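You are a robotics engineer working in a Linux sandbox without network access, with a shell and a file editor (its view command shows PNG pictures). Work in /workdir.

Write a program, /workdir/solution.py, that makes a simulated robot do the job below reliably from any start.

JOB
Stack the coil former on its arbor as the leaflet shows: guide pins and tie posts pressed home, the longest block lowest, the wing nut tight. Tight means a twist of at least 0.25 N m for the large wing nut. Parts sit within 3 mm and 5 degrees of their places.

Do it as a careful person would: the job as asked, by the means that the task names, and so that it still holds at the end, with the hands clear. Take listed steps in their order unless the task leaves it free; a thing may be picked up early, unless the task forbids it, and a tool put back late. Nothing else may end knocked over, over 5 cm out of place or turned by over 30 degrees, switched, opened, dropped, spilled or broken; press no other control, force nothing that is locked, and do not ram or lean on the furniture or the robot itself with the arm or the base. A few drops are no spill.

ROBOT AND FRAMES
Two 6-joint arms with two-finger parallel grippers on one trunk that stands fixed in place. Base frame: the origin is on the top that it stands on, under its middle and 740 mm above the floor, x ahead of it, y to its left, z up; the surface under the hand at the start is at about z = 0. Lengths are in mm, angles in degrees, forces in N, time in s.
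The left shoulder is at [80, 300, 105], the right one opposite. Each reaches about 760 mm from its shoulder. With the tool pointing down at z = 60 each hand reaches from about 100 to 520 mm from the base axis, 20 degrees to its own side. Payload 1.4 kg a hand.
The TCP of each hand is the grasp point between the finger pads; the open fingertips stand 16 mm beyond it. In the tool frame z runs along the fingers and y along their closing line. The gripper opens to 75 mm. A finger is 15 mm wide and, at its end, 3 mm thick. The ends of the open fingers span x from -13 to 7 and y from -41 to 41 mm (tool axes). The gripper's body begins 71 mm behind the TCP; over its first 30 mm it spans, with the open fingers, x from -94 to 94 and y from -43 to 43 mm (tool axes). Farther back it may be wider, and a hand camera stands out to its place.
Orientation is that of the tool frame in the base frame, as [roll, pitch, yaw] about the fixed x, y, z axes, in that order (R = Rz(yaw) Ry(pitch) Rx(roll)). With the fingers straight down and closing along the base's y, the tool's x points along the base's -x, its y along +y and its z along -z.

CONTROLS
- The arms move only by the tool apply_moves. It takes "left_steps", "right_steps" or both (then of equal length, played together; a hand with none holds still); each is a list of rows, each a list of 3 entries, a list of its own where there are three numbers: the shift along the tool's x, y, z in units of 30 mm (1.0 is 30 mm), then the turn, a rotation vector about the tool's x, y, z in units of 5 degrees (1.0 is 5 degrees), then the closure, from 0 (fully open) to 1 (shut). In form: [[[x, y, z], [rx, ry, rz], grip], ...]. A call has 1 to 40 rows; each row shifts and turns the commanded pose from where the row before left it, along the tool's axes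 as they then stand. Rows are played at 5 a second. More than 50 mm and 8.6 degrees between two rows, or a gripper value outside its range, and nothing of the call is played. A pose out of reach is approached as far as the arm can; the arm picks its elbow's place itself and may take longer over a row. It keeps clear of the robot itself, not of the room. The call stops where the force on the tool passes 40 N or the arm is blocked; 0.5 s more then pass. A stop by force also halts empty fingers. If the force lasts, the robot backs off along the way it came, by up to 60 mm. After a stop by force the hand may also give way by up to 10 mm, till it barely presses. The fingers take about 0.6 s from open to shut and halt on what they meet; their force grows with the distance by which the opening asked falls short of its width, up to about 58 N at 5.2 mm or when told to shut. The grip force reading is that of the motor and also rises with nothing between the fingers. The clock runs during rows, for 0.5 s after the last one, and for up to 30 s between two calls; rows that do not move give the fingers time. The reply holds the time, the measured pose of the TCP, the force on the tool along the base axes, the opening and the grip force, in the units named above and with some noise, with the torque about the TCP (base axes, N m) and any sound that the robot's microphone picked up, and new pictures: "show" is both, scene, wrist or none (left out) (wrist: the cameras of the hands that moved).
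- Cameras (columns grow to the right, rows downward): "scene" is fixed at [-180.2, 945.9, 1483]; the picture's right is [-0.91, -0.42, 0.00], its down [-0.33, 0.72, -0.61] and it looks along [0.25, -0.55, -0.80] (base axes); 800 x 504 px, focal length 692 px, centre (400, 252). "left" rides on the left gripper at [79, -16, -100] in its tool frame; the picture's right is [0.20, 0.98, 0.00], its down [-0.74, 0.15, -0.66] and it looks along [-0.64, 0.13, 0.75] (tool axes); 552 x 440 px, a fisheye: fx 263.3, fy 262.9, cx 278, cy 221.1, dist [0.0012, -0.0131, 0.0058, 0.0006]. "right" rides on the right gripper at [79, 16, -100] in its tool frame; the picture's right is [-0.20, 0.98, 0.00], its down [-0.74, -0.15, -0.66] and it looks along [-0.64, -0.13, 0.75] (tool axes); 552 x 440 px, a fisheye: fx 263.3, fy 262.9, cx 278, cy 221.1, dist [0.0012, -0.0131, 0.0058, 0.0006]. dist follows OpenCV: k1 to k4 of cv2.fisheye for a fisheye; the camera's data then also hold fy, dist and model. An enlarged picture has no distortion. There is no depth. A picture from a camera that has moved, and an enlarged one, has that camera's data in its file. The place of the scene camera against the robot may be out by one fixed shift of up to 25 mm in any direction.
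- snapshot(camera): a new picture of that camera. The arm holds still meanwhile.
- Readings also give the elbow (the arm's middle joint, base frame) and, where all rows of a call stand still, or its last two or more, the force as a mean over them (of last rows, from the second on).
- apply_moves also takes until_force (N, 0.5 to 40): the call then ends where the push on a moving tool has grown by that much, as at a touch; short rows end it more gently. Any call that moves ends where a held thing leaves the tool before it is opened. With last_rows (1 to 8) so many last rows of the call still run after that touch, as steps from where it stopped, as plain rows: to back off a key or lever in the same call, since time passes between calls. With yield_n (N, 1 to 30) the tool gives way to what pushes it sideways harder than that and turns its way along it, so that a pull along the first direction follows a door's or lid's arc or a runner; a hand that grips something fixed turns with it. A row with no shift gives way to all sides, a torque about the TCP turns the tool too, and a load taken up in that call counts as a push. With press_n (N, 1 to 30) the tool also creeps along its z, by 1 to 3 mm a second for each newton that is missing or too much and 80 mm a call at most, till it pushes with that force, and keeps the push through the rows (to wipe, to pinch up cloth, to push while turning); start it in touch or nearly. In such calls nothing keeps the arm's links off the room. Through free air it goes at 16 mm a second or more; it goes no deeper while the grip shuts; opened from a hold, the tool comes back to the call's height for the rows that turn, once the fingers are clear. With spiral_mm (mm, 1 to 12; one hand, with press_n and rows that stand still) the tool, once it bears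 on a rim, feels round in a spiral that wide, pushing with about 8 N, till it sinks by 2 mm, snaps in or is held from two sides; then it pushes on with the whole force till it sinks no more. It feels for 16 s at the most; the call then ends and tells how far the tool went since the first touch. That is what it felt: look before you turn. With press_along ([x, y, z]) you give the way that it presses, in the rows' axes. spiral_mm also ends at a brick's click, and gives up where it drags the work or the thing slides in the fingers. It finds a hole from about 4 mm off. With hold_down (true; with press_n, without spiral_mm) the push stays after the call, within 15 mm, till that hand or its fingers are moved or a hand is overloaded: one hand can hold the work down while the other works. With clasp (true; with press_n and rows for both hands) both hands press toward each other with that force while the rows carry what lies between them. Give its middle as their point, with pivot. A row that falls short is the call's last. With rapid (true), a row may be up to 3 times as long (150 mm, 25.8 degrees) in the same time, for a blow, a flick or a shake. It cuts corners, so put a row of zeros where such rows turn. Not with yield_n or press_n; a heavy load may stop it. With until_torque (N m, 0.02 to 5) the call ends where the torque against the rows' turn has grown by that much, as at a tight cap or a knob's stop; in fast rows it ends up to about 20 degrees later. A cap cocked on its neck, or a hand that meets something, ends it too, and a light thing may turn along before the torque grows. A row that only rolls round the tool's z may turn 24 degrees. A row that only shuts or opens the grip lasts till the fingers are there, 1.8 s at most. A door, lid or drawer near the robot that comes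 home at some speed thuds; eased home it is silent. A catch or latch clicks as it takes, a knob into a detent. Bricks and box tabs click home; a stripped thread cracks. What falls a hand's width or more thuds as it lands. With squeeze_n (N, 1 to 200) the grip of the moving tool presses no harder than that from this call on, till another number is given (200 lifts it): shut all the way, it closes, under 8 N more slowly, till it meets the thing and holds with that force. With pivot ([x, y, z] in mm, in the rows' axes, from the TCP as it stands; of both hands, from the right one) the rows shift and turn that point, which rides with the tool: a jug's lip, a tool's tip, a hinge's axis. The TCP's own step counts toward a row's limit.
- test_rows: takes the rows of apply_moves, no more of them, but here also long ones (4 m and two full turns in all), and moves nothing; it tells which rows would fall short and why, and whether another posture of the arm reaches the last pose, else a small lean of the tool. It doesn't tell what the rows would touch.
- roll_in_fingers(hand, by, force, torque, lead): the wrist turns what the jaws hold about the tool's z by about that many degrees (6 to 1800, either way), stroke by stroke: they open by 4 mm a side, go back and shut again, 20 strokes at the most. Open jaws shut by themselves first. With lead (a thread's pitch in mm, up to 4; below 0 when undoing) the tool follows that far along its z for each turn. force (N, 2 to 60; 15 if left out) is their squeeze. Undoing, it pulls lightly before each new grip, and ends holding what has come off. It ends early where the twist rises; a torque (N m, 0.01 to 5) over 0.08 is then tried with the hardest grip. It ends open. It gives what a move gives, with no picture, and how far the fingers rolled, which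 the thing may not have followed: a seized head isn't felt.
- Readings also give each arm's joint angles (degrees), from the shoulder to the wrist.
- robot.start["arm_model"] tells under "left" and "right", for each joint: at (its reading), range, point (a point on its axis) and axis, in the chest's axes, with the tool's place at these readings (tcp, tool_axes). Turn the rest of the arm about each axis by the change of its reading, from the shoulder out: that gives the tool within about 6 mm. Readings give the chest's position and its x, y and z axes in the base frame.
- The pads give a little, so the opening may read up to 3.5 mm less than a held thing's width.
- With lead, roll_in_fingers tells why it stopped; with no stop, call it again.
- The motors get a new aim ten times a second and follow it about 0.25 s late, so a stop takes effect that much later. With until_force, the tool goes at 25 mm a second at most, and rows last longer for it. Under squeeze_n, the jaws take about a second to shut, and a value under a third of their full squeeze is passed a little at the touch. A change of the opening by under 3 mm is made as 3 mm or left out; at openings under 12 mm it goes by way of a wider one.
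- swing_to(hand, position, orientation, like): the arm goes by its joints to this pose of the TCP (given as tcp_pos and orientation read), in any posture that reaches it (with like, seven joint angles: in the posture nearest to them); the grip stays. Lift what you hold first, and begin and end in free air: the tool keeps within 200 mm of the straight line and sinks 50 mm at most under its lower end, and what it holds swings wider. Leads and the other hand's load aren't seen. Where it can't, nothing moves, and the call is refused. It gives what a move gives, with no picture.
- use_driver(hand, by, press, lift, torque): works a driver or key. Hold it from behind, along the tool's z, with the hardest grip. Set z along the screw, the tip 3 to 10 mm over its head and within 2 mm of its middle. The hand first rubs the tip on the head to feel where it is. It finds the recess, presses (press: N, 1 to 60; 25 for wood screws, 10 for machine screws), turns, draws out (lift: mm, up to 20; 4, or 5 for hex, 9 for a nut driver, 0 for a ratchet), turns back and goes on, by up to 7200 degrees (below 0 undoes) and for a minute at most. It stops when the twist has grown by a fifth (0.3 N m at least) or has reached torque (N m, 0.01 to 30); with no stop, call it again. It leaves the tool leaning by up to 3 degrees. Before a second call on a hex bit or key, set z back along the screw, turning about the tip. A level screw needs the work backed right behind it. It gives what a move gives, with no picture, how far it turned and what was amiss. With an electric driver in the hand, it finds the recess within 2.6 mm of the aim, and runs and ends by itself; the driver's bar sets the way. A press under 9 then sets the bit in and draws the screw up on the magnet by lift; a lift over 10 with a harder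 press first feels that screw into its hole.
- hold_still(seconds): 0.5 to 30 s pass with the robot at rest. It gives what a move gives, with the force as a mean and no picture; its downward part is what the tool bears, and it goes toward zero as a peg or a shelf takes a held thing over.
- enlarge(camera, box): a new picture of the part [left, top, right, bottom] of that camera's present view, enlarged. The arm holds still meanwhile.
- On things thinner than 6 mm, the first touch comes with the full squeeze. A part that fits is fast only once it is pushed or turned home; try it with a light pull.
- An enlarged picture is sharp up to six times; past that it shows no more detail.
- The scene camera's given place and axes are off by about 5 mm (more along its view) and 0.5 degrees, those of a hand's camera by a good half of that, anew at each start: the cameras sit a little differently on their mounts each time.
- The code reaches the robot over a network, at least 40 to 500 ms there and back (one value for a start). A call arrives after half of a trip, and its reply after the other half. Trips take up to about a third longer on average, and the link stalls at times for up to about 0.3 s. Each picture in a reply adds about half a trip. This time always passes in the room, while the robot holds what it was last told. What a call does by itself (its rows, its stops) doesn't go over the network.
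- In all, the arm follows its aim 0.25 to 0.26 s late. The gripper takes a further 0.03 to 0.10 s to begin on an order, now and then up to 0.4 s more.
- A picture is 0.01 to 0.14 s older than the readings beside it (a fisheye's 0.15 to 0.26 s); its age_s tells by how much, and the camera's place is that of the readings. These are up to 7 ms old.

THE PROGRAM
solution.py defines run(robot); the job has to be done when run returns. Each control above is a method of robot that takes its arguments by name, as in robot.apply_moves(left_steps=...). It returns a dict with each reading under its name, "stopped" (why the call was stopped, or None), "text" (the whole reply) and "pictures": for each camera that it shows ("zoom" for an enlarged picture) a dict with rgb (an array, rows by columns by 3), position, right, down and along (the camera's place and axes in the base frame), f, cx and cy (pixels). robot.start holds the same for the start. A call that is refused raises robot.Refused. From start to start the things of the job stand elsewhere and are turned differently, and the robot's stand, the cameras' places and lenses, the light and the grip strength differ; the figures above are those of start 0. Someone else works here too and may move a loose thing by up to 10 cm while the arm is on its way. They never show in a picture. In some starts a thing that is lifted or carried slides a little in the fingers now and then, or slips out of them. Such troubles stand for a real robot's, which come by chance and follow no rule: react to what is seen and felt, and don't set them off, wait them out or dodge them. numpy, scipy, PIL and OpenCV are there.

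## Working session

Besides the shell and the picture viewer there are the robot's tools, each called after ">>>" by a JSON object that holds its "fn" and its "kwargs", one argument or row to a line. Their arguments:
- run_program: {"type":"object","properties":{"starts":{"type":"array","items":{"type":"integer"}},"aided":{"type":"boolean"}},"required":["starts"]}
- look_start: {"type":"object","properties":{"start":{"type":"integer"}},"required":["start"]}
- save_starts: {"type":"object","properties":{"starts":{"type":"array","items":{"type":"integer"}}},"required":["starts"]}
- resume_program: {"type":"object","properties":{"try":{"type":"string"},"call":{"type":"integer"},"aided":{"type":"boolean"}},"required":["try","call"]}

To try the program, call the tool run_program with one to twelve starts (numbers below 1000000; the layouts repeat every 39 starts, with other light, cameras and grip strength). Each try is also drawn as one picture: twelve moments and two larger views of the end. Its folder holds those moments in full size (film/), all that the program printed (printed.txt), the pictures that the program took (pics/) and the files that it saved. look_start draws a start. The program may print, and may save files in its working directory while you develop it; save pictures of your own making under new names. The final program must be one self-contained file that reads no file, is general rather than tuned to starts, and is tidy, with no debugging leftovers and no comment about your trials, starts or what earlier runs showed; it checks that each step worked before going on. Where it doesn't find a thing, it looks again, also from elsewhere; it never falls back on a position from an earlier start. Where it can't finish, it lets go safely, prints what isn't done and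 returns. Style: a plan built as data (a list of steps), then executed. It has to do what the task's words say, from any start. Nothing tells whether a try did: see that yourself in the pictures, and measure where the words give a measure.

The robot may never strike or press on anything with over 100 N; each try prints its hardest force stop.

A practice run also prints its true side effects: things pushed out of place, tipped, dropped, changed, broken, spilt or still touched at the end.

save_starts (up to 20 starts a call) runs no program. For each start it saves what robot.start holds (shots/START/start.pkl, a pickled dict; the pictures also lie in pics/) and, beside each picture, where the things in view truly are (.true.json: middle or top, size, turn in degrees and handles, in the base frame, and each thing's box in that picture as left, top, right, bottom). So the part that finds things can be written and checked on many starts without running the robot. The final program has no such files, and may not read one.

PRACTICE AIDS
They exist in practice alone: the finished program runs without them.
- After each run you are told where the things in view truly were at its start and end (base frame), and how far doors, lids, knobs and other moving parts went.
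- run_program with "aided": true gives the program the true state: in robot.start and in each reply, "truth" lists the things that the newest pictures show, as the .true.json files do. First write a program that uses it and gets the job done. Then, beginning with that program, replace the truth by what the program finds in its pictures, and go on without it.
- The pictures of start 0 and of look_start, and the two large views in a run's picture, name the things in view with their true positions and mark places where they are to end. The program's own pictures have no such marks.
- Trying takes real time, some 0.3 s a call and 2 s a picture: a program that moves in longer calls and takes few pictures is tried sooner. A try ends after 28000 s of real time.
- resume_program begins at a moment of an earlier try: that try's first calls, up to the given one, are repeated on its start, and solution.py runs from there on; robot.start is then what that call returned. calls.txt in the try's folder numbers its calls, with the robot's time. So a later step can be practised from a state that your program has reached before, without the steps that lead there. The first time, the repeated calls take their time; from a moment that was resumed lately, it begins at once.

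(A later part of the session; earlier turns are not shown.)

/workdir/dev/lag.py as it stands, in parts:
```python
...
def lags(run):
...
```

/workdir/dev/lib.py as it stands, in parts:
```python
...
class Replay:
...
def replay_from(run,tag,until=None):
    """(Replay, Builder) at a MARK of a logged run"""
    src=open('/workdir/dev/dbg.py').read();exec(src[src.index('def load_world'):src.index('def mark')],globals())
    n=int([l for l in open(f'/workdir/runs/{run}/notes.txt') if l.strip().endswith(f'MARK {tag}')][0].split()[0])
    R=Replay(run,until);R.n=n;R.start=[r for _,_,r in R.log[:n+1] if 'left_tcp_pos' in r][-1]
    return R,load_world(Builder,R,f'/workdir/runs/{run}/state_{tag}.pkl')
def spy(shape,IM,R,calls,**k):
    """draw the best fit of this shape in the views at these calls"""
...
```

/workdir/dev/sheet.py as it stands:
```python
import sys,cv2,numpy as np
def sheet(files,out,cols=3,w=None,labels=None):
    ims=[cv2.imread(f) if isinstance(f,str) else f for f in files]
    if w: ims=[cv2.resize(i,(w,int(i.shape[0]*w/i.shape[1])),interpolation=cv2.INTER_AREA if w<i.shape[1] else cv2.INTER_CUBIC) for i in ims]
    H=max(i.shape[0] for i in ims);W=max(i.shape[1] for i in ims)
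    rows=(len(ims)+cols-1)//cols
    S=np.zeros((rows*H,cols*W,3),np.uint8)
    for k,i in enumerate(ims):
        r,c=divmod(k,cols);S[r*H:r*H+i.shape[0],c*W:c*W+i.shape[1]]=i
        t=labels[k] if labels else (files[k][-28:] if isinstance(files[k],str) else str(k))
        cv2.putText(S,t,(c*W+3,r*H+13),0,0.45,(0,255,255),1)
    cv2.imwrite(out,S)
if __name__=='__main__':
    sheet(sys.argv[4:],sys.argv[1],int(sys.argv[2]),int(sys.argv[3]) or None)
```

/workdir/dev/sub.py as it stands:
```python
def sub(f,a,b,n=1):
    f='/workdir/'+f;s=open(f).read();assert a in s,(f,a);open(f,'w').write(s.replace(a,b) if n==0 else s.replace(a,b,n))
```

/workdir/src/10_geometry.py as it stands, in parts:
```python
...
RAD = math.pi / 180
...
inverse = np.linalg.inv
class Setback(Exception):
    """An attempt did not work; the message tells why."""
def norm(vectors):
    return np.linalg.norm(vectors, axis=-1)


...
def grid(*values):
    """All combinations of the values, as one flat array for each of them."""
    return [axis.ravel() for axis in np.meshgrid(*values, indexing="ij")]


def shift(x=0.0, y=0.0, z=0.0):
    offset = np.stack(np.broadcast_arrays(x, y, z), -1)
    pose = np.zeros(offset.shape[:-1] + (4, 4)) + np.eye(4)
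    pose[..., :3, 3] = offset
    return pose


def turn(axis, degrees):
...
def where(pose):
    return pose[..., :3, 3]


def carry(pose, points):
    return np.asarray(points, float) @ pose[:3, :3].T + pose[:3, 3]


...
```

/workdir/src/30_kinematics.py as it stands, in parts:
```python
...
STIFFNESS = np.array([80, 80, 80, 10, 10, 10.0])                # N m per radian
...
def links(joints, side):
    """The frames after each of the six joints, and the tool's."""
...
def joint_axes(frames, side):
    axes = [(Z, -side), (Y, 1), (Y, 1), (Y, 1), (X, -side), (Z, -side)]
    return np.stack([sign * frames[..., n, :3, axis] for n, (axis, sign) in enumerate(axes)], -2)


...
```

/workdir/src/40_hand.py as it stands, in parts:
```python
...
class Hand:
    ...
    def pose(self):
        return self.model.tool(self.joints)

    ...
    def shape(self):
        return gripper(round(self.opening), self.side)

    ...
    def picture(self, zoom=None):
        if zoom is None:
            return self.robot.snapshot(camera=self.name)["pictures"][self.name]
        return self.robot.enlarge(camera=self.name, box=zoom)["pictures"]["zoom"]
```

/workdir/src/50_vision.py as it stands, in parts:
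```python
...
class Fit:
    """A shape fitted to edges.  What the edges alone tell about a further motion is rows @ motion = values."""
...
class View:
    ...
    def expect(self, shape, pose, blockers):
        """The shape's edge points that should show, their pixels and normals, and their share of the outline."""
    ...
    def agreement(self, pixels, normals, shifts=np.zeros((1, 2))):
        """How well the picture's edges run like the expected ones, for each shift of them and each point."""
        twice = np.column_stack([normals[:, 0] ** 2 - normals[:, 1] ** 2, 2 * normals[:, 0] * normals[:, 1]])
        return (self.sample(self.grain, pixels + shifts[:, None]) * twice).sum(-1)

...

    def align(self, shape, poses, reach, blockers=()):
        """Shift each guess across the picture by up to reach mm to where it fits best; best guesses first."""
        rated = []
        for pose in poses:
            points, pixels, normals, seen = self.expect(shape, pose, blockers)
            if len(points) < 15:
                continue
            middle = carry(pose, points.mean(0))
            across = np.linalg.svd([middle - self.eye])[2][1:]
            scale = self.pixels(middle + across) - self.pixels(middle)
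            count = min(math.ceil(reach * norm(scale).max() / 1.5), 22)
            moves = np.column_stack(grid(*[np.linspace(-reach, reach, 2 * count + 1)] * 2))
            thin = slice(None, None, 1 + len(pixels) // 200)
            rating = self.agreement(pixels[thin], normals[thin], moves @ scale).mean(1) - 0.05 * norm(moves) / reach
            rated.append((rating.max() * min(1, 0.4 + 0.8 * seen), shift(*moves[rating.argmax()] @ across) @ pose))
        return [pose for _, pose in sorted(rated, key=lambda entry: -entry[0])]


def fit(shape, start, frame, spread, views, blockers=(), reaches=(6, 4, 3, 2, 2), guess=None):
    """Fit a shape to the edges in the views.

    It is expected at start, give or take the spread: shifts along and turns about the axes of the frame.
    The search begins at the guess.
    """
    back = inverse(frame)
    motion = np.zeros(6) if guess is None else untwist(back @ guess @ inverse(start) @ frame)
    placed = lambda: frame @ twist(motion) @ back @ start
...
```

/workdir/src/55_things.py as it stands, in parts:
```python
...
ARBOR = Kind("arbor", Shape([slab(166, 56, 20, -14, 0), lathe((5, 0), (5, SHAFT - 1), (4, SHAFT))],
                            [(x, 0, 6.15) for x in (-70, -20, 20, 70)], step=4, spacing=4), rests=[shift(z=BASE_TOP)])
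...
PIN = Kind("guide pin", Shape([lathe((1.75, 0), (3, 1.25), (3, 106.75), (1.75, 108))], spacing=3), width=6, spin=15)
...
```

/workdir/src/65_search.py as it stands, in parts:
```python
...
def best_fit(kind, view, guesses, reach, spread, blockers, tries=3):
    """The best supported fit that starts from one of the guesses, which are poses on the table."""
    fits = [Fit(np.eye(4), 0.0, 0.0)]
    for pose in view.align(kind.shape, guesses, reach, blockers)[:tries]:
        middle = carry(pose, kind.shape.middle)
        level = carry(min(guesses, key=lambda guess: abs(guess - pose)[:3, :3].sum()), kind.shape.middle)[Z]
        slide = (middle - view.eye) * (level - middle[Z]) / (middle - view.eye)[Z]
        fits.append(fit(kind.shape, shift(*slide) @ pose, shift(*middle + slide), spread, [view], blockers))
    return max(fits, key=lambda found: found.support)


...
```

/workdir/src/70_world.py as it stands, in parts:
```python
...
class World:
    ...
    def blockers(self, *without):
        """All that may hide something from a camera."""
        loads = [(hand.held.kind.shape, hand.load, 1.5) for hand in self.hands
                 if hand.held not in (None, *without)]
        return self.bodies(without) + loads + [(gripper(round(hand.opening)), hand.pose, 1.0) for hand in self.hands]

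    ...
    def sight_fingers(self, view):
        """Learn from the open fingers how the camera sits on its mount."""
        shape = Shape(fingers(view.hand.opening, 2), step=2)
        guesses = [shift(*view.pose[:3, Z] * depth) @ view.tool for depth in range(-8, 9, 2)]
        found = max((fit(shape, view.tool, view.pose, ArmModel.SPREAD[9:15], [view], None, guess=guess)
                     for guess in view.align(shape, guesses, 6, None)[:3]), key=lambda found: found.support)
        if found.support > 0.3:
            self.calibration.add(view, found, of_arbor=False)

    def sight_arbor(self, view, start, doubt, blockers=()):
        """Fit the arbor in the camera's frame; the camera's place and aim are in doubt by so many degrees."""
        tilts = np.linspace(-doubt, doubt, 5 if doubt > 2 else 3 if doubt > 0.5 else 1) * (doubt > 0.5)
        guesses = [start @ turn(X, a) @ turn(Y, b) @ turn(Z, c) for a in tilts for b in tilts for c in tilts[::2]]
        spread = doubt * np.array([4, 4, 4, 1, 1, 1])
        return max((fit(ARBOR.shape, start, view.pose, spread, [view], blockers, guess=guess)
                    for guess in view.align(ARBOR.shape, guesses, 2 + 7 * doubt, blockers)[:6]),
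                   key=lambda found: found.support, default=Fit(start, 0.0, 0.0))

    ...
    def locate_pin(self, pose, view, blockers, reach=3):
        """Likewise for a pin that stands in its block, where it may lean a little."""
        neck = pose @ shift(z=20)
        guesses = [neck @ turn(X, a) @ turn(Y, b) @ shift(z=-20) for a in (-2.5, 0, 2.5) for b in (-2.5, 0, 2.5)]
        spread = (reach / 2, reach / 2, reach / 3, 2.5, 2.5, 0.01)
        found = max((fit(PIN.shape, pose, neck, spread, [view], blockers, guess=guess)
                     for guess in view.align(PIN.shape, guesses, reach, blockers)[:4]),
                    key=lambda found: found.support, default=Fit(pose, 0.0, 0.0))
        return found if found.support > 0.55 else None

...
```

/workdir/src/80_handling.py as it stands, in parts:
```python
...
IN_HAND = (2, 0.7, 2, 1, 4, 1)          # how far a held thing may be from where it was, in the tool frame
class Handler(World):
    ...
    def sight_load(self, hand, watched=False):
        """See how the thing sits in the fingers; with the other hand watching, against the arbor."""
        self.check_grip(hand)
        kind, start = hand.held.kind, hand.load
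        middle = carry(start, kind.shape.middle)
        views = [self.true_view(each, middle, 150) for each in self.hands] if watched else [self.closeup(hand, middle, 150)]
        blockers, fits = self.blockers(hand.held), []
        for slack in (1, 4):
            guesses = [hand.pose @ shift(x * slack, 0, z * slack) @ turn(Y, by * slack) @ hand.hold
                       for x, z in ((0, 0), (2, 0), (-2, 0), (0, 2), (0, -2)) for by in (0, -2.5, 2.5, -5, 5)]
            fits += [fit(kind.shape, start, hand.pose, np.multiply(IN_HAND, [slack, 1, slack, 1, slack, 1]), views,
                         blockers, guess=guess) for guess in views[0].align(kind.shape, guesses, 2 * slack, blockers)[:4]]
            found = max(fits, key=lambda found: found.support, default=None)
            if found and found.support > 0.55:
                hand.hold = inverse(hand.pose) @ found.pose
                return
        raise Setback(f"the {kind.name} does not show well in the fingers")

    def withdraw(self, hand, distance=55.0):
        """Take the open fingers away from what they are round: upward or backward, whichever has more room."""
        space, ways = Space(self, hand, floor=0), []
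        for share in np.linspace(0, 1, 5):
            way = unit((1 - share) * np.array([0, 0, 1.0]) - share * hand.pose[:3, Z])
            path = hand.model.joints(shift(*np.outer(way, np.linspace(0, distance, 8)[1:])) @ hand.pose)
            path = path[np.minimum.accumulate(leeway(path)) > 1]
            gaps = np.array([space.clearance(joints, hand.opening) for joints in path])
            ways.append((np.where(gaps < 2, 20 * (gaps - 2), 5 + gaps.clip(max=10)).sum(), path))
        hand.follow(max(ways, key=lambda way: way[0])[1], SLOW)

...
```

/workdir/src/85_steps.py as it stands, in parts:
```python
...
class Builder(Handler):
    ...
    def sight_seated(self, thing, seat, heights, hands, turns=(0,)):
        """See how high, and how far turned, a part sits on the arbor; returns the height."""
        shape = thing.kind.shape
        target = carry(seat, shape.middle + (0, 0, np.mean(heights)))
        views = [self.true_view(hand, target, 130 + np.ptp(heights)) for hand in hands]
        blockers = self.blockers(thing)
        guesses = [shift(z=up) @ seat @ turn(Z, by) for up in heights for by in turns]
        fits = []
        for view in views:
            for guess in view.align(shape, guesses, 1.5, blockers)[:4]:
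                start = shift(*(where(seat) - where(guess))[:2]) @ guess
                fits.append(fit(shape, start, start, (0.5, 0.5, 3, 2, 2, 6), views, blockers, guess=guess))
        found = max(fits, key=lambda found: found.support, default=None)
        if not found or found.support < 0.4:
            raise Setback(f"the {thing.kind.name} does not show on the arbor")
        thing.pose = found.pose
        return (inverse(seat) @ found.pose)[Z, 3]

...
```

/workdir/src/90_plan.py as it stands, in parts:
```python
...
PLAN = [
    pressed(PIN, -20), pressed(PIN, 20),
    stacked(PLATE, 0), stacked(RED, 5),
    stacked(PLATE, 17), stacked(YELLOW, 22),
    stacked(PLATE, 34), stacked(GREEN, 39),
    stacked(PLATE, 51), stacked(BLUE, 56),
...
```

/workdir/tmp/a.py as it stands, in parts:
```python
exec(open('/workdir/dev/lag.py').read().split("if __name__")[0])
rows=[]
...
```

```bash
cd /workdir; cat dev/dbg.py dev/harness.py dev/build.sh dev/fake.py dev/lib.py
```

```text
# ---- dev tracing
def _wrap(cls,name,after):
    f=getattr(cls,name)
    def g(s,*a,**k):
        r=f(s,*a,**k);after(s,r,*a,**k);return r
    setattr(cls,name,g)
def _lean(g): return round(float(np.degrees(np.arccos(-g[2,2]))*np.sign(-g[2,0] or 1)))
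_wrap(Handler,'choose',lambda s,r,st:print('choose',st.kind.name,r.hand.name,round(r.rating),'lean',_lean(r.grip),where(r.grip).round(),'at',r.thing.middle.round()))
_wrap(Handler,'put_down',lambda s,r,h,p:print('put down at',where(p).round()))
SEAT=[None]
def _fetched(s,r,st): SEAT[0]=r[1].seat;print('placing',round(r[1].rating),'low',r[1].low)
_wrap(Handler,'fetch',_fetched)
_fit=fit;LAST=[]
def fit(*a,**k):
    F=_fit(*a,**k);LAST.append((a[0],F));return F
def _sup(shape): return round(float(max([F.support for sh,F in LAST if sh is shape],default=0)),2)
_sl=Handler.sight_load
def _sight_load(s,h,watched=False):
    old=h.hold;sh=h.held.kind.shape;LAST.clear()
    try: _sl(s,h,watched)
    finally: print('  load',_sup(sh),untwist(h.hold@inverse(old)).round(1),'w',h.opening,*(('at',untwist(inverse(SEAT[0])@h.pose@h.hold).round(1),'F',h.force[2]) if watched else ()))
Handler.sight_load=_sight_load
_la=Handler.look_again
def _look_again(s,h,t):
    old=t.pose;LAST.clear()
    try: _la(s,h,t)
    finally: print('  again',_sup(t.kind.shape),t.pose is not None and untwist(inverse(old)@t.pose).round(1))
Handler.look_again=_look_again
_ss=Builder.sight_seated
def _sight_seated(s,t,seat,*a,**k):
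    LAST.clear()
    try: return _ss(s,t,seat,*a,**k)
    finally: print('  seated',_sup(t.kind.shape),untwist(inverse(seat)@t.pose).round(1))
Builder.sight_seated=_sight_seated
_co=carry_out
def carry_out(b,st):
    mark(b,str(PLAN.index(st)) if 0 else str([s is st for s in PLAN].index(True)));_co(b,st)
def save_world(w,name='world.pkl'):
    pickle.dump(dict(things=[(t.kind.name,t.pose) for t in w.things],placed=[t.placed for t in w.things],errors=[h.model.errors for h in w.hands],
      sightings=[w.calibration.sightings[h] for h in w.hands],floor=w.floor,bench=w.bench,last_seen=w.last_seen,
      hands=[dict(aim=h.aim,joints=h.joints,trail=h.trail,closure=h.closure,balance=h.balance,mount=h.model.mount,hold=h.hold,held=h.held and w.things.index(h.held),first=dict(h.first_picture,rgb=h.first_picture['rgb']*0)) for h in w.hands]),open(name,'wb'))
def load_world(cls,robot,path):
    D=pickle.load(open(path,'rb'));K={k.name:k for k in globals().values() if isinstance(k,Kind)}
    st=dict(robot.start);st['pictures']={n:dict(d['first'],rgb=d['first']['rgb']+1) for n,d in zip(('left','right'),D['hands'])};robot.start=st
    w=cls(robot);w.things=[Thing(K[k],p,pl) for (k,p),pl in zip(D['things'],D['placed'])];w.arbor=w.calibration.arbor=w.things[0];w.floor=D['floor'];w.bench=D['bench'];w.last_seen=D.get('last_seen')
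    for h,d,e,s in zip(w.hands,D['hands'],D['errors'],D['sightings']):
        h.model.errors=e;h.model.mount=d['mount'];w.calibration.sightings[h]=s;h.held=d['held'] and w.things[d['held']]
        for k in('aim','joints','trail','closure','balance','hold'): setattr(h,k,d[k])
    return w
def mark(w,tag):
    save_world(w,f'state_{tag}.pkl');save_world(w);print('MARK',tag)

# ---- dev harness (not part of the final program)
import pickle, time, traceback, builtins
np.set_printoptions(precision=2, suppress=True, linewidth=200)
class Recorder:
    def __init__(s, robot):
        s._r = robot; s.Refused = robot.Refused; s.start = robot.start; s.log = [('start', {}, s.slim(robot.start))]; s.t = robot.start['t']
    def slim(s, r):
        r = dict(r); r['pictures'] = {k: {a: b for a, b in p.items() if a != 'rgb'} for k, p in (r.get('pictures') or {}).items()}
        return r
    def __getattr__(s, name):
        def call(**k):
            try: r = getattr(s._r, name)(**k)
            except s.Refused as e:
                s.log.append((name, k, 'REFUSED ' + str(e))); print('REFUSED', name, e); raise
            s.log.append((name, k, s.slim(r))); s.t = r.get('t', s.t)
            if r.get('stopped'): print('STOPPED', r['stopped'])
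            return r
        return call
NOTES = []
def print(*a):
    NOTES.append('%d %.0fs ' % (len(REC.log) - 1, REC.t) + ' '.join(str(x) for x in a))
_run = run
def run(robot):
    global REC
    REC = Recorder(robot); t0 = time.time(); c0 = time.process_time()
    try: _run(REC)
    except Exception: print(traceback.format_exc()); builtins.print('CRASH')
    finally:
        pickle.dump(REC.log, open('log.pkl', 'wb'))
        open('notes.txt', 'w').write('\n'.join(NOTES) + '\n')
        builtins.print(NOTES[-1][-160:] if NOTES else '', '| wall', round(time.time() - t0), 'cpu', round(time.process_time() - c0))
#!/bin/bash
# build.sh [extra dev files...]  -> solution.py with the harness ; build.sh final -> clean
cd /workdir
if [ "$1" = final ]; then cat src/[0-9]*.py > solution.py; else cat src/[0-9]*.py "$@" dev/harness.py > solution.py; fi
python3 -m py_compile solution.py && wc -l solution.py
"""kinematic stand-in for the robot: checks rows, no pictures"""
class Fake:
    class Refused(Exception): pass
    def __init__(s,n):
        s.start=pickle.load(open(f'/workdir/shots/{n}/start.pkl','rb'));s.r=dict(s.start);s.t=0;s.T={}
        for h in('left','right'):
            T=shift(*s.r[h+'_tcp_pos']);T[:3,:3]=Rotation.from_euler('xyz',s.r[h+'_orientation'],degrees=True).as_matrix();s.T[h]=T
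    def rep(s):
        for h,T in s.T.items():
            s.r[h+'_tcp_pos']=where(T).copy();s.r[h+'_orientation']=Rotation.from_matrix(T[:3,:3]).as_euler('xyz',degrees=True)
        s.r.update(stopped=None,t=s.t);return s.r
    def swing_to(s,**k): return s.rep()
    def apply_moves(s,**k):
        for h in s.T:
            for a,b,g in k.get(h+'_steps',[]):
                assert norm(np.array(a))*30<50 and norm(np.array(b))*5<8.6
                s.T[h]=s.T[h]@twist(np.r_[np.array(a)*30,np.array(b)*5]);s.t+=.2;s.r[h+'_grip_width']=75*(1-g)
        s.t+=.7;return s.rep()
    def snapshot(s,camera): return s.start
"""load all src modules into one namespace"""
import glob,sys,pickle,json,os,re,time
sys.path.insert(0,'/workdir/dev')
from sheet import sheet
for _f in sorted(glob.glob('/workdir/src/[0-9]*.py')):
    exec(compile(open(_f).read(),_f,'exec'))
if os.path.exists('/workdir/tmp/s.png'): os.remove('/workdir/tmp/s.png')
np.set_printoptions(precision=2,suppress=True,linewidth=200)
@functools.lru_cache(maxsize=4)
def load_log(run):
    L=pickle.load(open(f'/workdir/runs/{run}/log.pkl','rb'))
    files=sorted(glob.glob(f'/workdir/runs/{run}/pics/*.png'),key=lambda f:int(os.path.basename(f).split('_')[0]))
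    for k,p in L[0][2]['pictures'].items(): p['file']=f'/workdir/runs/{run}/pics/000_{k}.png'
    files=[f for f in files if not os.path.basename(f).startswith('000_')]
    ps=[p for nm,a,r in L[1:] if not isinstance(r,str) for p in r['pictures'].values()]
    for p,f in zip(ps[::-1],files[::-1]): p['file']=f
    return L
def with_rgb(run,n,r):
    r=dict(r);r['pictures']={k:dict(p,rgb=cv2.imread(p['file'])[:,:,::-1].copy()) for k,p in r['pictures'].items()};return r
class Replay:
    class Refused(Exception): pass
    class End(BaseException): pass
    def __init__(s,run,until=None):
        s.run=run;s.log=load_log(run);s.n=0;s.start=with_rgb(run,0,s.log[0][2]);s.until=until or len(s.log)-1;s.t=0
    def __getattr__(s,name):
        def call(**k):
            if s.n>=s.until: raise s.End('end of log')
            s.n+=1;nm,args,r=s.log[s.n]
            if nm!=name: raise s.End(f'call {s.n}: {name} but log has {nm}')
            if isinstance(r,str): raise s.Refused(r)
            s.t=r.get('t',s.t);return with_rgb(s.run,s.n,r)
        return call
def truths(run):
    out={}
    for nm,a,r in load_log(run):
        if isinstance(r,str): continue
        tr=r.get('truth') or []
        for l in (tr.values() if isinstance(tr,dict) else [tr]):
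            for t in l:
                c=np.array(t['centre'])
                if not any(norm(c-np.array(o['centre']))<4 for o in out.setdefault(t['name'],[])): out[t['name']].append(t)
    return out
def survey_views(run):
    """Hands and views of a logged run (uncalibrated)"""
    R=Replay(run);H={n:Hand(R,n) for n in('left','right')};V=[]
    for n,(nm,a,r) in enumerate(R.log):
        if nm=='apply_moves' or nm=='swing_to':
            h=H[a['hand'] if nm=='swing_to' else 'left' if 'left_steps' in a else 'right']
            if nm=='swing_to': h.aim=backward(h.reading,h.side)
            else:
                T=forward(h.aim,h.side)
                for s,w,g in a[h.name+'_steps']: T=T@twist(np.r_[np.array(s)*30,np.array(w)*5])
                h.aim=backward(T,h.side)
            if not isinstance(r,str): h.take(r)
        elif nm in('snapshot','enlarge'):
            V.append(View(H[a['camera']],list(with_rgb(run,n,r)['pictures'].values())[0]));V[-1].n=n
    return H,V
def draw(view,items,k=1,blockers=(),crop=None):
    """items: (shape,pose[,bgr])"""
    im=cv2.resize(view.picture['rgb'][:,:,::-1],None,fx=k,fy=k,interpolation=cv2.INTER_CUBIC)
    for it in items:
        for u in (view.expect(it[0],it[1],blockers)[1]+.5)*k-.5:
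            cv2.circle(im,(int(u[0]*16),int(u[1]*16)),10 if k<2 else 14,it[2] if len(it)>2 else (255,0,255),-1,cv2.LINE_AA,4)
    if crop is not None:
        c=view.pixels(np.asarray(crop[0],float));im=cv2.getRectSubPix(im,(crop[1],crop[1]),tuple(float(x) for x in c*k))
    return im
def calibrated(st,run='011'):
    D=pickle.load(open(f'/workdir/tmp/cal_{st}.pkl','rb'));w=World(Replay(f'{run}_start{st}'));w.arbor.pose=D['arbor'];V=[]
    for h in w.hands: h.model.errors=D['errors'][h.name]
    for d in D['views']:
        h=w.hands[d['hand']=='right'];h.joints=d['joints'];V.append(View(h,d['picture']))
    return w,V
def ray(view,px):
    p=view.picture;d=(np.array(px,float)-[p['cx'],p['cy']])/[p['f'],p.get('fy',p['f'])]
    if p.get('model')=='fisheye':
        r=norm(d);a=r
        for _ in range(8): a=r/np.polyval([*p['dist'][::-1],1],a*a)
        d=np.r_[d/r*np.sin(a),np.cos(a)]
    else: d=unit(np.r_[d,1])
    return view.pose[:3,:3]@d
def on_plane(view,px,z):
    d=ray(view,px);return view.eye+d*(z-view.eye[2])/d[2]
def triangulate(obs):
    A=[];b=[]
    for v,px in obs:
        d=ray(v,px);P=np.eye(3)-np.outer(d,d);A.append(P);b.append(P@v.eye)
    return np.linalg.lstsq(np.vstack(A),np.concatenate(b),rcond=None)[0]
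def run_views(run,ns=None):
    """views of a logged run with its final calibration, by call number; things from world.pkl"""
    D=pickle.load(open(f'/workdir/runs/{run}/world.pkl','rb'));R=Replay(run);H={n:Hand(R,n) for n in('left','right')};V={}
    for h,e in zip(H.values(),D['errors']): h.model.errors=e
    for n,(nm,a,r) in enumerate(R.log):
        if nm in('apply_moves','swing_to'):
            h=H[a['hand'] if nm=='swing_to' else 'left' if 'left_steps' in a else 'right']
            if nm=='swing_to': h.aim=backward(h.reading,h.side)
            else:
                T=forward(h.aim,h.side)
                for s,w,g in a[h.name+'_steps']: T=T@twist(np.r_[np.array(s)*30,np.array(w)*5])
                h.aim=backward(T,h.side)
            if not isinstance(r,str): h.take(r)
        elif nm in('snapshot','enlarge') and (ns is None or n in ns):
            V[n]=View(H[a['camera']],list(with_rgb(run,n,r)['pictures'].values())[0])
    return V,D['things']
def truth_world(n):
    """a World from the saved truth; the arbor's place is only guessed"""
    w=World(Fake(n));T=[]
    for f in glob.glob(f'/workdir/shots/{n}/pics/*.true.json'):
        for t in json.load(open(f))['things']:
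            if not any(o['name']==t['name'] and norm(np.subtract(o['centre'],t['centre']))<4 for o in T): T.append(t)
    K={'cheek':PLATE,'red':RED,'yellow':YELLOW,'green':GREEN,'blue':BLUE,'white':WHITE,'guide':PIN,'brass':POST,'large':NUT}
    w.things.remove(w.all(UNSEEN)[0]);w.floor=10.
    for t in T:
        k=K.get(t['name'].split()[0]);c=t['centre']
        if k is None or not w.lost(k): continue
        P=shift(c[0],c[1])@turn(Z,t['yaw']-90*(k in(NUT,POST)))@k.rests[int(k is NUT and t['tilt']<95)]
        w.lost(k)[0].pose=shift(c[0],c[1],5) if k is PIN else P
        if k is PLATE: w.things.append(Thing(RIBS,P))
    a,b=[where(t.pose) for t in w.all(PIN)];w.all(PIN_BLOCK)[0].pose=shift(*((a+b)/2)[:2])@turn(Z,np.degrees(np.arctan2(*(a-b)[1::-1])))
    c=np.mean([where(t.pose) for t in w.all(PLATE)],0);pts=np.vstack([carry(P,s.cloud) for s,P,_ in w.bodies()])
    def gap(x,y): return min(ARBOR.shape.distance(carry(inverse(shift(x,y,10)@turn(Z,90)),pts*[1,1,0])).min(),POST_BLOCK.shape.distance(carry(inverse(shift(x-105,y-55)@turn(Z,90)),pts*[1,1,0])).min(),20)-abs(y-c[1]+295)*.05-abs(x-385)*.05
    x,y=max(((x,y) for x in(285,335,385) for y in c[1]-np.arange(250,345,10)),key=lambda p:gap(*p))
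    w.arbor.pose=shift(x,y,BASE_TOP)@turn(Z,90);w.all(POST_BLOCK)[0].pose=shift(x-105,y-55)@turn(Z,90);w.bench=BENCH+[x,y]
    w.things.append(Thing(LEAFLET,shift(x+192,y)@turn(Y,30)))
    return w
def trace(run,a,b):
    """aim less place of each joint after each call"""
    L=load_log(run);aim={}
    for n,(nm,k,r) in enumerate(L[:b+1]):
        if isinstance(r,str) or nm not in('apply_moves','swing_to'): continue
        name=k.get('hand') or ('left' if 'left_steps' in k else 'right');side=1 if name=='left' else -1
        P=shift(*r[name+'_tcp_pos']);P[:3,:3]=Rotation.from_euler('xyz',r[name+'_orientation'],degrees=True).as_matrix()
        if nm=='swing_to':
            T=shift(*k['position']);T[:3,:3]=Rotation.from_euler('xyz',k['orientation'],degrees=True).as_matrix()
        else:
            T=aim[name]
            for s,w,g in k[name+'_steps']: T=T@twist(np.r_[np.array(s)*30,np.array(w)*5])
        aim[name]=T;q=backward(P,side)
        if n>=a: print(n,name[0],len(k.get(name+'_steps',[])),'q',q.round(1),'lag',(backward(T,side)-q).round(1),'z',round(P[2,3],1),'F',np.round(r[name+'_ft_force']),'w',r[name+'_grip_width'],(r['stopped'] or '')[:40])
def replay_from(run,tag,until=None):
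    """(Replay, Builder) at a MARK of a logged run"""
    src=open('/workdir/dev/dbg.py').read();exec(src[src.index('def load_world'):src.index('def mark')],globals())
    n=int([l for l in open(f'/workdir/runs/{run}/notes.txt') if l.strip().endswith(f'MARK {tag}')][0].split()[0])
    R=Replay(run,until);R.n=n;R.start=[r for _,_,r in R.log[:n+1] if 'left_tcp_pos' in r][-1]
    return R,load_world(Builder,R,f'/workdir/runs/{run}/state_{tag}.pkl')
def spy(shape,IM,R,calls,**k):
    """draw the best fit of this shape in the views at these calls"""
    global fit
    f0=fit;best={}
    def fit(sh,start,frame,spread,views,blockers=(),*a,**kw):
        F=f0(sh,start,frame,spread,views,blockers,*a,**kw)
        if sh is shape and R.n in calls and F.support>best.get(R.n,0):
            best[R.n]=F.support
            for i,v in enumerate(views):
                s=f0(sh,F.pose,frame,[.01]*6,[v],blockers,(2,))
                im=draw(v,[(sh,F.pose),(ARBOR.shape,W.arbor.pose,(0,255,0))],1,[b for b in blockers if b[0] is not ARBOR.shape]);cv2.putText(im,f'{F.support:.2f} own {s.support:.2f} seen {s.seen:.2f}',(60,30),0,.8,(0,255,255),2);IM[R.n,i]=im
        return F
```

```bash
cd /workdir; cat dev/lag.py; grep -v '^[0-9]* [0-9]*s   load' runs/021_start137/notes.txt | tail -32; tail -22 runs/021_start136/notes.txt | cut -c1-150
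```

```text
exec(open('/workdir/dev/lib.py').read())
def lags(run):
    L=load_log(run);aim={};out={'left':[],'right':[]};prev={}
    for n,(nm,k,r) in enumerate(L):
        if isinstance(r,str) or nm not in('apply_moves','swing_to'): continue
        name=k.get('hand') or ('left' if 'left_steps' in k else 'right');side=1 if name=='left' else -1
        P=shift(*r[name+'_tcp_pos']);P[:3,:3]=Rotation.from_euler('xyz',r[name+'_orientation'],degrees=True).as_matrix();q=backward(P,side)
        if nm=='swing_to':
            T=shift(*k['position']);T[:3,:3]=Rotation.from_euler('xyz',k['orientation'],degrees=True).as_matrix()
        else:
            T=aim[name];A=[backward(T,side)]
            for s,w,g in k[name+'_steps']: T=T@twist(np.r_[np.array(s)*30,np.array(w)*5]);A.append(backward(T,side))
            A=np.array(A)
            if len(A)>6 and 'squeeze_n' not in k:
                d=A[-1]-A[-6];way=np.sign(d)*(abs(d)>.6)*(np.sign(A[-1]-A[-4])==np.sign(d))*(abs(q-prev[name])>.6)
                out[name].append((n,q,way,A[-1]-q,r[name+'_grasp_force']>20,np.array(r[name+'_ft_force'])))
        aim[name]=T;prev[name]=q
    return out
def gravity(q,side):
    fr=links(q,side);ax=joint_axes(fr,side)
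    pts=[(1,where(fr[1]@shift(z=132)),1.4),(2,where(fr[2]@shift(-50,0,125)),1.0),(3,where(fr[3]@shift(z=50)),.45),(4,where(fr[4]@shift(z=30)),.4),(5,where(fr[5]@shift(z=-90)),.7)]
    return np.array([sum(np.cross(p-where(fr[j]),[0,0,-m*9.81/1000])@ax[j] for k,p,m in pts if k>=j) for j in range(6)])
if __name__=='__main__':
  for run in sys.argv[1:]:
    for name,D in lags(run).items():
        side=1 if name=='left' else -1;D=[d for d in D if not d[4] and abs(d[3]).max()<5]
        G=np.array([gravity(d[1],side) for d in D]);W=np.array([d[2] for d in D]);Y_=np.array([d[3] for d in D]);s=f'{run[-3:]} {name[0]} n={len(D):3d}'
        for j in range(6):
            m=W[:,j]!=0;w,g,y=W[m,j],G[m,j],Y_[m,j]
            A0=np.c_[w,w*0+1];c0=np.linalg.lstsq(A0,y,rcond=None)[0];A=np.c_[w,w*0+1,w*(abs(g)-abs(g).mean()),g-g.mean()];c=np.linalg.solve(A.T@A+np.eye(4)*.01,A.T@y)
            s+=f' |{c[0]:4.2f} {c[1]:5.2f}'+(f' {c[2]:5.2f} {c[3]:5.2f}' if j in(1,2,3) else '')+f' ({np.std(y-A0@c0):.2f}>{np.std(y-A@c):.2f})'
        print(s)
370 762s placing 15 low 51
394 804s   seated 0.6 [-0.3  0.  50.9 -0.7  0.2 -0.4]
394 804s MARK 9
394 804s choose blue block right 19 lean 35 [-18.   0.  20.] at [ 449. -269.    5.]
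398 817s   again 0.91 [ 1.  -0.4  0.2 -0.6 -0.5 -0. ]
404 829s placing 14 low 59
439 884s   seated 0.94 [ 0.2 -0.2 55.7 -0.1 -0.4 -0.3]
439 884s MARK 10
439 884s choose plate left 6 lean 35 [10.  0. 14.] at [479. 282.  16.]
443 897s   again 0.92 [-3.7  2.  -1.3  0.2 -0.3  0. ]
449 909s placing 15 low 68
458 928s plate: the plate does not show well in the fingers
458 928s placing 15 low 68
464 941s plate: the plate does not show well in the fingers
464 941s placing 15 low 68
469 952s plate: the plate does not show well in the fingers
469 952s placing 15 low 68
474 963s plate: the plate does not show well in the fingers
474 963s Traceback (most recent call last):
  File "solution.py", line 1767, in run
    try: _run(REC)
         ~~~~^^^^^
  File "solution.py", line 1688, in run
    carry_out(builder, step)
    ~~~~~~~~~^^^^^^^^^^^^^^^
  File "solution.py", line 1726, in carry_out
    mark(b,str(PLAN.index(st)) if 0 else str([s is st for s in PLAN].index(True)));_co(b,st)
                                                                                   ~~~^^^^^^
  File "solution.py", line 1681, in carry_out
    raise Setback(f"the {step.kind.name} was given up")
<run_path>.Setback: the plate was given up

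167 363s   load 0.51 [-0. -0.  0. -0. -0. -0.] w 4.3 at [ 2.8  2.  22.   0.9 -0.6  0.2] F 0.34
167 363s guide pin: the guide pin does not show well in the fingers
167 363s placing 15 low -10.0
172 372s   load 0.47 [-0. -0.  0. -0. -0. -0.] w 4.3 at [ 2.8  2.  22.   0.9 -0.6  0.2] F 0.34
172 372s guide pin: the guide pin does not show well in the fingers
172 372s placing 15 low -10.0
177 380s   load 0.51 [-0. -0.  0. -0. -0. -0.] w 4.3 at [ 2.8  2.  22.   0.9 -0.6  0.2] F 0.34
177 380s guide pin: the guide pin does not show well in the fingers
177 380s Traceback (most recent call last):
  File "solution.py", line 1767, in run
    try: _run(REC)
         ~~~~^^^^^
  File "solution.py", line 1688, in run
    carry_out(builder, step)
    ~~~~~~~~~^^^^^^^^^^^^^^^
  File "solution.py", line 1726, in carry_out
    mark(b,str(PLAN.index(st)) if 0 else str([s is st for s in PLAN].index(True)));_co(b,st)
                                                                                   ~~~^^^^^^
  File "solution.py", line 1681, in carry_out
    raise Setback(f"the {step.kind.name} was given up")
<run_path>.Setback: the guide pin was given up
```

```bash
cd /workdir; cat dev/sub.py; cp -r src src_021; cat > tmp/ed1.py <<'EOF'
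import sys,re;sys.path.insert(0,'/workdir/dev')
from sub import sub
f='src/50_vision.py'
s=open(f).read()
a=s.index('    def align(self, shape');b=s.index('def fit(shape')
s=s[:a]+'''    def rate_shifts(self, shape, pose, reach, blockers):
        """How well the shape fits when it is shifted by up to reach mm across the picture.

        Returns three axes, the last of them along the line of sight, and a square table over the first two.
        """
        points, pixels, normals, seen = self.expect(shape, pose, blockers)
        if len(points) < 15:
            return None
        middle = carry(pose, points.mean(0))
        axes = np.linalg.svd([middle - self.eye])[2][::-1]
        scale = self.pixels(middle + axes[:2]) - self.pixels(middle)
        steps = np.linspace(-reach, reach, 2 * min(math.ceil(reach * norm(scale).max() / 1.5), 22) + 1)
        thin = slice(None, None, 1 + len(pixels) // 200)
        ratings = self.agreement(pixels[thin], normals[thin], np.column_stack(grid(steps, steps)) @ scale).mean(1)
        return axes, ratings.reshape(len(steps), -1) * min(1, 0.4 + 0.8 * seen)


def align(shape, guesses, reach, views, blockers=()):
    """Shift each guess by up to reach mm to where it fits the views best; best guesses first."""
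    rated = []
    for guess in guesses:
        tables = list(filter(None, (view.rate_shifts(shape, guess, reach, blockers) for view in views)))
        if tables:
            steps = np.linspace(-reach, reach, len(tables[0][1]))
            moves = np.column_stack(grid(steps, steps, steps if tables[1:] else 0)) @ tables[0][0]
            ratings = -0.05 * norm(moves) / reach
            for axes, table in tables:
                cells = np.rint((axes[:2] @ moves.T / reach + 1).clip(0, 2) * (len(table) // 2)).astype(int)
                ratings += table[tuple(cells)]
            rated.append((ratings.max(), shift(*moves[ratings.argmax()]) @ guess))
    return [guess for _, guess in sorted(rated, key=lambda entry: -entry[0])]


'''+s[b:]
open(f,'w').write(s)
sub('src/65_search.py','view.align(kind.shape, guesses, reach, blockers)','align(kind.shape, guesses, reach, [view], blockers)')
sub('src/70_world.py','view.align(shape, guesses, 6, None)','align(shape, guesses, 6, [view], None)')
sub('src/70_world.py','view.align(ARBOR.shape, guesses, 2 + 7 * doubt, blockers)','align(ARBOR.shape, guesses, 2 + 7 * doubt, [view], blockers)')
sub('src/70_world.py','view.align(PIN.shape, guesses, reach, blockers)','align(PIN.shape, guesses, reach, [view], blockers)')
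sub('src/85_steps.py','''        fits = []
        for view in views:
            for guess in view.align(shape, guesses, 1.5, blockers)[:4]:
                start = shift(*(where(seat) - where(guess))[:2]) @ guess
                fits.append(fit(shape, start, start, (0.5, 0.5, 3, 2, 2, 6), views, blockers, guess=guess))
''','''        fits = []
        for guess in align(shape, guesses, 1.5, views, blockers)[:6]:
            start = shift(*(where(seat) - where(guess))[:2]) @ guess
            fits.append(fit(shape, start, start, (0.5, 0.5, 3, 2, 2, 6), views, blockers, guess=guess))
''')
f='src/80_handling.py'
s=open(f).read()
a=s.index('        blockers, fits = self.blockers(hand.held), []');b=s.index('    def withdraw')
s=s[:a]+'''        blockers, fits = self.blockers(hand.held), [Fit(start, 0.0, 0.0)]
        for slack, enough in ((1, 0.6), (3, 0.42)):
            tilts = np.arange(-4 * slack, 4 * slack + 1) * 70 / kind.shape.radius
            depths = (0,) if watched else np.arange(1 - slack, slack, 2) * 3
            guesses = [shift(*views[0].pose[:3, Z] * depth) @ hand.pose @ turn(Y, tilt) @ hand.hold
                       for tilt in tilts for depth in depths]
            spread = np.multiply(IN_HAND, [slack, 1, slack, 1, slack, 1])
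            fits += [fit(kind.shape, start, hand.pose, spread, views, blockers, guess=guess)
                     for guess in align(kind.shape, guesses, 3 * slack, views, blockers)[:4]]
            found = max(fits, key=lambda found: found.support)
            if found.support > enough:
                hand.hold = inverse(hand.pose) @ found.pose
                return
        raise Setback(f"the {kind.name} does not show well in the fingers")

'''+s[b:]
open(f,'w').write(s)
EOF
python3 tmp/ed1.py; grep -n "\.align" src/*.py; grep -n "load\|MARK" runs/021_start136/notes.txt | cut -c1-110 | head -24;  grep -n "load\|MARK" runs/021_start138/notes.txt | cut -c1-110| head -24
```

```text
def sub(f,a,b,n=1):
    f='/workdir/'+f;s=open(f).read();assert a in s,(f,a);open(f,'w').write(s.replace(a,b) if n==0 else s.replace(a,b,n))
1:105 259s MARK 0
4:115 278s   load 0.92 [ 0.6 -0.2 -1.3 -0.1 -0.3  0.4] w 5.0
6:120 289s   load 0.85 [-0.1 -0.3 -2.4  0.3 -1.2 -0.3] w 5.0 at [ 2.   1.7 26.3 -0.2  0.8 -0.6] F -1.3
7:124 293s   load 0.83 [ 0.2 -1.6 -0.3  0.4 -0.   0.3] w 5.0 at [-0.2  2.5  3.7  0.5 -0.2 -0.7] F 0.77
8:127 295s   load 0.78 [-0.2  0.3  0.6 -0.1 -0.  -0. ] w 5.0 at [-5.1  0.9  0.   0.3  1.1  0.1] F 2.47
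9:130 298s   load 0.79 [ 1.4 -0.7  0.6  0.2 -0.2  0.1] w 5.0 at [-5.2  0.9 -1.5  0.3  1.2  0. ] F 4.36
10:135 303s   load 0.77 [-1.4  0.4 -1.3 -0.   0.1 -0.1] w 5.0 at [ 1.2  0.9  3.5  0.2 -0.5 -0.2] F 0.31
11:138 306s   load 0.77 [ 1.3  0.3  1.3 -0.2  0.   0. ] w 5.0 at [-0.2  0.1 -4.6  0.2  0.1  0.2] F 2.59
13:147 321s MARK 1
16:157 342s   load 0.9 [ 1.6 -0.1 -0.5  0.   1.4  0.1] w 4.3
18:162 355s   load 0.52 [-0. -0.  0. -0. -0. -0.] w 4.3 at [ 2.8  2.  22.   0.9 -0.6  0.2] F 0.34
21:167 363s   load 0.51 [-0. -0.  0. -0. -0. -0.] w 4.3 at [ 2.8  2.  22.   0.9 -0.6  0.2] F 0.34
24:172 372s   load 0.47 [-0. -0.  0. -0. -0. -0.] w 4.3 at [ 2.8  2.  22.   0.9 -0.6  0.2] F 0.34
27:177 380s   load 0.51 [-0. -0.  0. -0. -0. -0.] w 4.3 at [ 2.8  2.  22.   0.9 -0.6  0.2] F 0.34
1:73 150s MARK 0
4:81 166s   load 0.99 [ 2.8 -0.2 -0.1 -0.1  0.3  0.5] w 5.0
6:86 174s   load 0.83 [ 0.1  0.  -0.3  0.1 -0.2  0. ] w 5.0 at [-2.4 -0.3 22.2 -0.   0.2 -0.2] F -0.92
7:90 178s   load 0.7 [-0.2 -1.5 -0.2  0.6 -0.1  0.3] w 5.0 at [-0.3 -1.5  2.   0.1  0.4 -0.8] F 0.62
8:93 180s   load 0.81 [ 0.3  0.4  0.1 -0.2 -0.1  0.1] w 5.0 at [ 0.2  0.2 -2.4  0.1 -0.2  0.3] F 3.52
10:102 196s MARK 1
13:112 216s   load 0.95 [-2.5  0.  -0.8 -0.1 -2.9  0.1] w 4.6
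15:117 230s   load 0.46 [ 0. -0.  0.  0. -0.  0.] w 4.6 at [-3.7 -3.4 19.2 -0.3  0.9  0. ] F 0.09
18:122 238s   load 0.49 [ 0. -0.  0.  0. -0.  0.] w 4.6 at [-3.7 -3.4 19.2 -0.3  0.9  0. ] F 0.09
21:127 247s   load 0.49 [ 0. -0.  0.  0. -0.  0.] w 4.6 at [-3.7 -3.4 19.2 -0.3  0.9  0. ] F 0.09
24:132 256s   load 0.5 [ 0. -0.  0.  0. -0.  0.] w 4.6 at [-3.7 -3.4 19.2 -0.3  0.9  0. ] F 0.09
```

```bash
cd /workdir; cat > dev/rs.py <<'EOF'
"""rs.py RUN TAG UNTIL [draw calls...] : replay one step with the present code, tracing"""
exec(open('/workdir/dev/lib.py').read())
run,tag,until=sys.argv[1],int(sys.argv[2]),int(sys.argv[3]);calls=[int(a) for a in sys.argv[4:]]
_p=print;R,W=replay_from(run,tag,until)
src=open('/workdir/dev/dbg.py').read();exec(src[:src.index('_co=carry_out')])
def print(*a): _p(R.n,'%.1fs'%time.process_time(),*a)
IM={};spy(PLAN[tag].kind.shape,IM,R,calls)
try: PLAN[tag].action(W,PLAN[tag])
except (Replay.End,Setback) as e: print(e)
if IM: sheet(list(IM.values()),min(len(IM),4) if len(IM)!=4 else 2,500)
EOF
cat dev/sheet.py; export OMP_NUM_THREADS=1; python3 dev/rs.py 021_start136 1 162 162 | cut -c1-150 &  python3 dev/rs.py 021_start138 1 117 | cut -c1-150; wait
```

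```text
import sys,cv2,numpy as np
def sheet(files,out,cols=3,w=None,labels=None):
    ims=[cv2.imread(f) if isinstance(f,str) else f for f in files]
    if w: ims=[cv2.resize(i,(w,int(i.shape[0]*w/i.shape[1])),interpolation=cv2.INTER_AREA if w<i.shape[1] else cv2.INTER_CUBIC) for i in ims]
    H=max(i.shape[0] for i in ims);W=max(i.shape[1] for i in ims)
    rows=(len(ims)+cols-1)//cols
    S=np.zeros((rows*H,cols*W,3),np.uint8)
    for k,i in enumerate(ims):
        r,c=divmod(k,cols);S[r*H:r*H+i.shape[0],c*W:c*W+i.shape[1]]=i
        t=labels[k] if labels else (files[k][-28:] if isinstance(files[k],str) else str(k))
        cv2.putText(S,t,(c*W+3,r*H+13),0,0.45,(0,255,255),1)
    cv2.imwrite(out,S)
if __name__=='__main__':
    sheet(sys.argv[4:],sys.argv[1],int(sys.argv[2]),int(sys.argv[3]) or None)
102 2.0s choose guide pin left 13 lean 70 [-13.   4.  93.] at [ 466. -237.   57.]
106 2.3s   again 0.9 [ 2.1  5.3  5.1 -0.9  0.9  0. ]
112 2.5s   load 0.95 [-2.6  0.  -0.8 -0.1 -2.9  0.1] w 4.6
112 2.5s placing 15 low -10.0
117 4.5s   load 0.69 [-2.8 -0.   2.7 -0.1  2.9 -0.3] w 4.6 at [-4.7 -3.5 20.1  0.2  3.7  0.2] F 0.09
117 4.5s end of log
147 2.1s choose guide pin left 15 lean 70 [13.  4. 93.] at [ 424. -185.   57.]
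151 2.5s   again 0.7 [ 3.7 -3.2  3.5  0.5 -0.5 -0. ]
157 2.6s   load 0.9 [ 1.6 -0.1 -0.6  0.   1.4  0.1] w 4.3
157 2.6s placing 15 low -10.0
162 5.7s   load 0.8 [ 0.1  1.9  5.8 -0.7  0.2 -0.5] w 4.3 at [-1.7 -0.9 19.9  1.1 -0.7  1.1] F 0.34
162 5.7s end of logTraceback (most recent call last):
  File "/workdir/dev/rs.py", line 10, in <module>
    if IM: sheet(list(IM.values()),min(len(IM),4) if len(IM)!=4 else 2,500)
           ~~~~~^^^^^^^^^^^^^^^^^^^^^^^^^^^^^^^^^^^^^^^^^^^^^^^^^^^^^^^^^^^
  File "/workdir/dev/sheet.py", line 12, in sheet
    cv2.imwrite(out,S)
    ~~~~~~~~~~~^^^^^^^
cv2.error: OpenCV(4.12.0) :-1: error: (-5:Bad argument) in function 'imwrite'
> Overload resolution failed:
>  - Expected 'filename' to be a str or path-like object
>  - Expected 'filename' to be a str or path-like object
```

```bash
cd /workdir; sed -i "s/^if IM: .*/if IM: sheet(list(IM.values()),'\/workdir\/tmp\/s.png',min(len(IM),3) if len(IM)!=4 else 2,450)/" dev/rs.py
cat > dev/lag2.py <<'EOF'
exec(open('/workdir/dev/lag.py').read().split("if __name__")[0].replace("r[name+'_grasp_force']>20,","r[name+'_grip_width']*(r[name+'_grasp_force']>20),"))
def trail0(q,side):
    s,e,w=where(links(q,side)[[1,2,4]]);g=norm((e+w-2*s)[:2])/1000
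    return np.array([.36,.27+2*g,.83,.75,.7,.59]),np.array([0,.04-.6*g,-.12,0,0,0])
out={}
for run in sys.argv[1:]:
    for name,D in lags(run).items():
        side=1 if name=='left' else -1
        for n,q,way,lag,w,F in D:
            fr=links(q,side);p=where(fr[6])
            if abs(lag).max()>4: continue
            # only clear of the arbor: high up or long moves
            f,b=trail0(q,side);d=(np.cross(p-where(fr[:6]),[0,0,1])/1000*joint_axes(fr,side)).sum(1)/STIFFNESS/RAD
            if w>0 and (way!=0).sum()<5: continue
            out.setdefault(int(round((w+1.5)/4)*4) if w else 0,[]).append(np.where(way!=0,[lag-way*f-b,d,way],np.nan))
for k,v in sorted(out.items()):
    v=np.array(v);s=f'{k:2d} n={len(v):3d}'
    for j in(1,2,3): m=np.isfinite(v[:,0,j]);s+=f' | j{j+1} res {np.median(v[m,0,j]):5.2f} sd {v[m,0,j].std():.2f} N {np.median(v[m,0,j]/v[m,1,j]):5.2f} fr {np.median(v[m,0,j]*v[m,2,j]):5.2f}'
    print(s)
EOF
python3 dev/lag2.py $(cd runs; ls -d 020_* 021_*) 2>&1 | grep -v Warn
```

```text
  return _methods._mean(a, axis=axis, dtype=dtype,
  ret = ret.dtype.type(ret / rcount)
  ret = _var(a, axis=axis, dtype=dtype, out=out, ddof=ddof,
  arrmean = um.true_divide(arrmean, div, out=arrmean,
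  ret = ret.dtype.type(ret / rcount)
 0 n=614 | j2 res  0.03 sd 0.30 N -0.16 fr -0.00 | j3 res -0.00 sd 0.42 N  0.01 fr  0.03 | j4 res -0.06 sd 0.31 N  0.05 fr -0.02
 4 n=  1 | j2 res  0.12 sd 0.00 N -0.55 fr  0.12 | j3 res  0.05 sd 0.00 N -0.18 fr  0.05 | j4 res -1.06 sd 0.00 N  1.02 fr  1.06
 8 n=  8 | j2 res  0.11 sd 0.15 N -0.43 fr  0.11 | j3 res -0.30 sd 0.29 N  1.10 fr  0.32 | j4 res -0.11 sd 0.34 N  0.14 fr -0.11
32 n=  1 | j2 res   nan sd nan N   nan fr   nan | j3 res -0.42 sd 0.00 N  1.88 fr -0.42 | j4 res  0.32 sd 0.00 N -0.88 fr -0.32
40 n=  1 | j2 res -0.32 sd 0.00 N  0.99 fr  0.32 | j3 res  0.26 sd 0.00 N -1.14 fr  0.26 | j4 res -0.25 sd 0.00 N  0.57 fr  0.25
44 n=  1 | j2 res -0.06 sd 0.00 N  0.20 fr -0.06 | j3 res -0.28 sd 0.00 N  1.31 fr  0.28 | j4 res -0.19 sd 0.00 N  0.55 fr -0.19
56 n=  2 | j2 res -0.33 sd 0.40 N  0.97 fr -0.33 | j3 res  0.49 sd 0.64 N -2.20 fr -0.49 | j4 res -0.47 sd 0.34 N  1.01 fr -0.47
```

```bash
cd /workdir; python3 - <<'EOF' 2>&1 | grep -v "Warn\|ret\b\|arrmean\|_mean"
s=open('/workdir/dev/lag2.py').read()
s=s.replace("if w>0 and (way!=0).sum()<5: continue","cnt=cnt+1 if w>0 and abs(w-lw)<2 else 0;lw=w\n            if w>0 and cnt>2: continue").replace("for n,q,way,lag,w,F in D:","cnt=lw=0\n        for n,q,way,lag,w,F in D:")
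open('/workdir/dev/lag2.py','w').write(s)
import sys,glob,os;sys.argv=['']+[os.path.basename(p) for p in glob.glob('/workdir/runs/02[01]_*')]
exec(s)
EOF
```

```text
 0 n=614 | j2 res  0.03 sd 0.30 N -0.16 fr -0.00 | j3 res -0.00 sd 0.42 N  0.01 fr  0.03 | j4 res -0.06 sd 0.31 N  0.05 fr -0.02
 4 n=  2 | j2 res  0.12 sd 0.00 N -0.55 fr  0.12 | j3 res  0.47 sd 0.42 N -1.74 fr -0.42 | j4 res -0.81 sd 0.25 N  0.90 fr  0.25
 8 n= 26 | j2 res  0.03 sd 0.24 N -0.13 fr  0.16 | j3 res -0.24 sd 0.39 N  0.84 fr  0.20 | j4 res -0.12 sd 0.37 N  0.16 fr  0.12
32 n=  3 | j2 res -0.14 sd 0.02 N  0.55 fr  0.14 | j3 res -0.23 sd 0.10 N  1.05 fr  0.10 | j4 res  0.04 sd 0.08 N -0.12 fr -0.08
36 n=  3 | j2 res -0.10 sd 0.18 N  0.69 fr  0.18 | j3 res -0.41 sd 0.25 N  1.68 fr  0.25 | j4 res  0.01 sd 0.15 N -0.02 fr -0.01
40 n=  3 | j2 res -0.44 sd 0.09 N  1.39 fr  0.27 | j3 res  0.54 sd 0.21 N -2.73 fr  0.21 | j4 res -0.32 sd 0.08 N -1.15 fr  0.08
44 n=  3 | j2 res  0.07 sd 0.12 N -0.25 fr -0.12 | j3 res -0.54 sd 0.27 N  2.28 fr  0.28 | j4 res -0.19 sd 0.30 N  0.45 fr -0.21
56 n= 21 | j2 res -0.37 sd 0.25 N  1.53 fr  0.20 | j3 res  0.14 sd 0.46 N -0.64 fr  0.08 | j4 res -0.41 sd 0.28 N  0.91 fr -0.13
```

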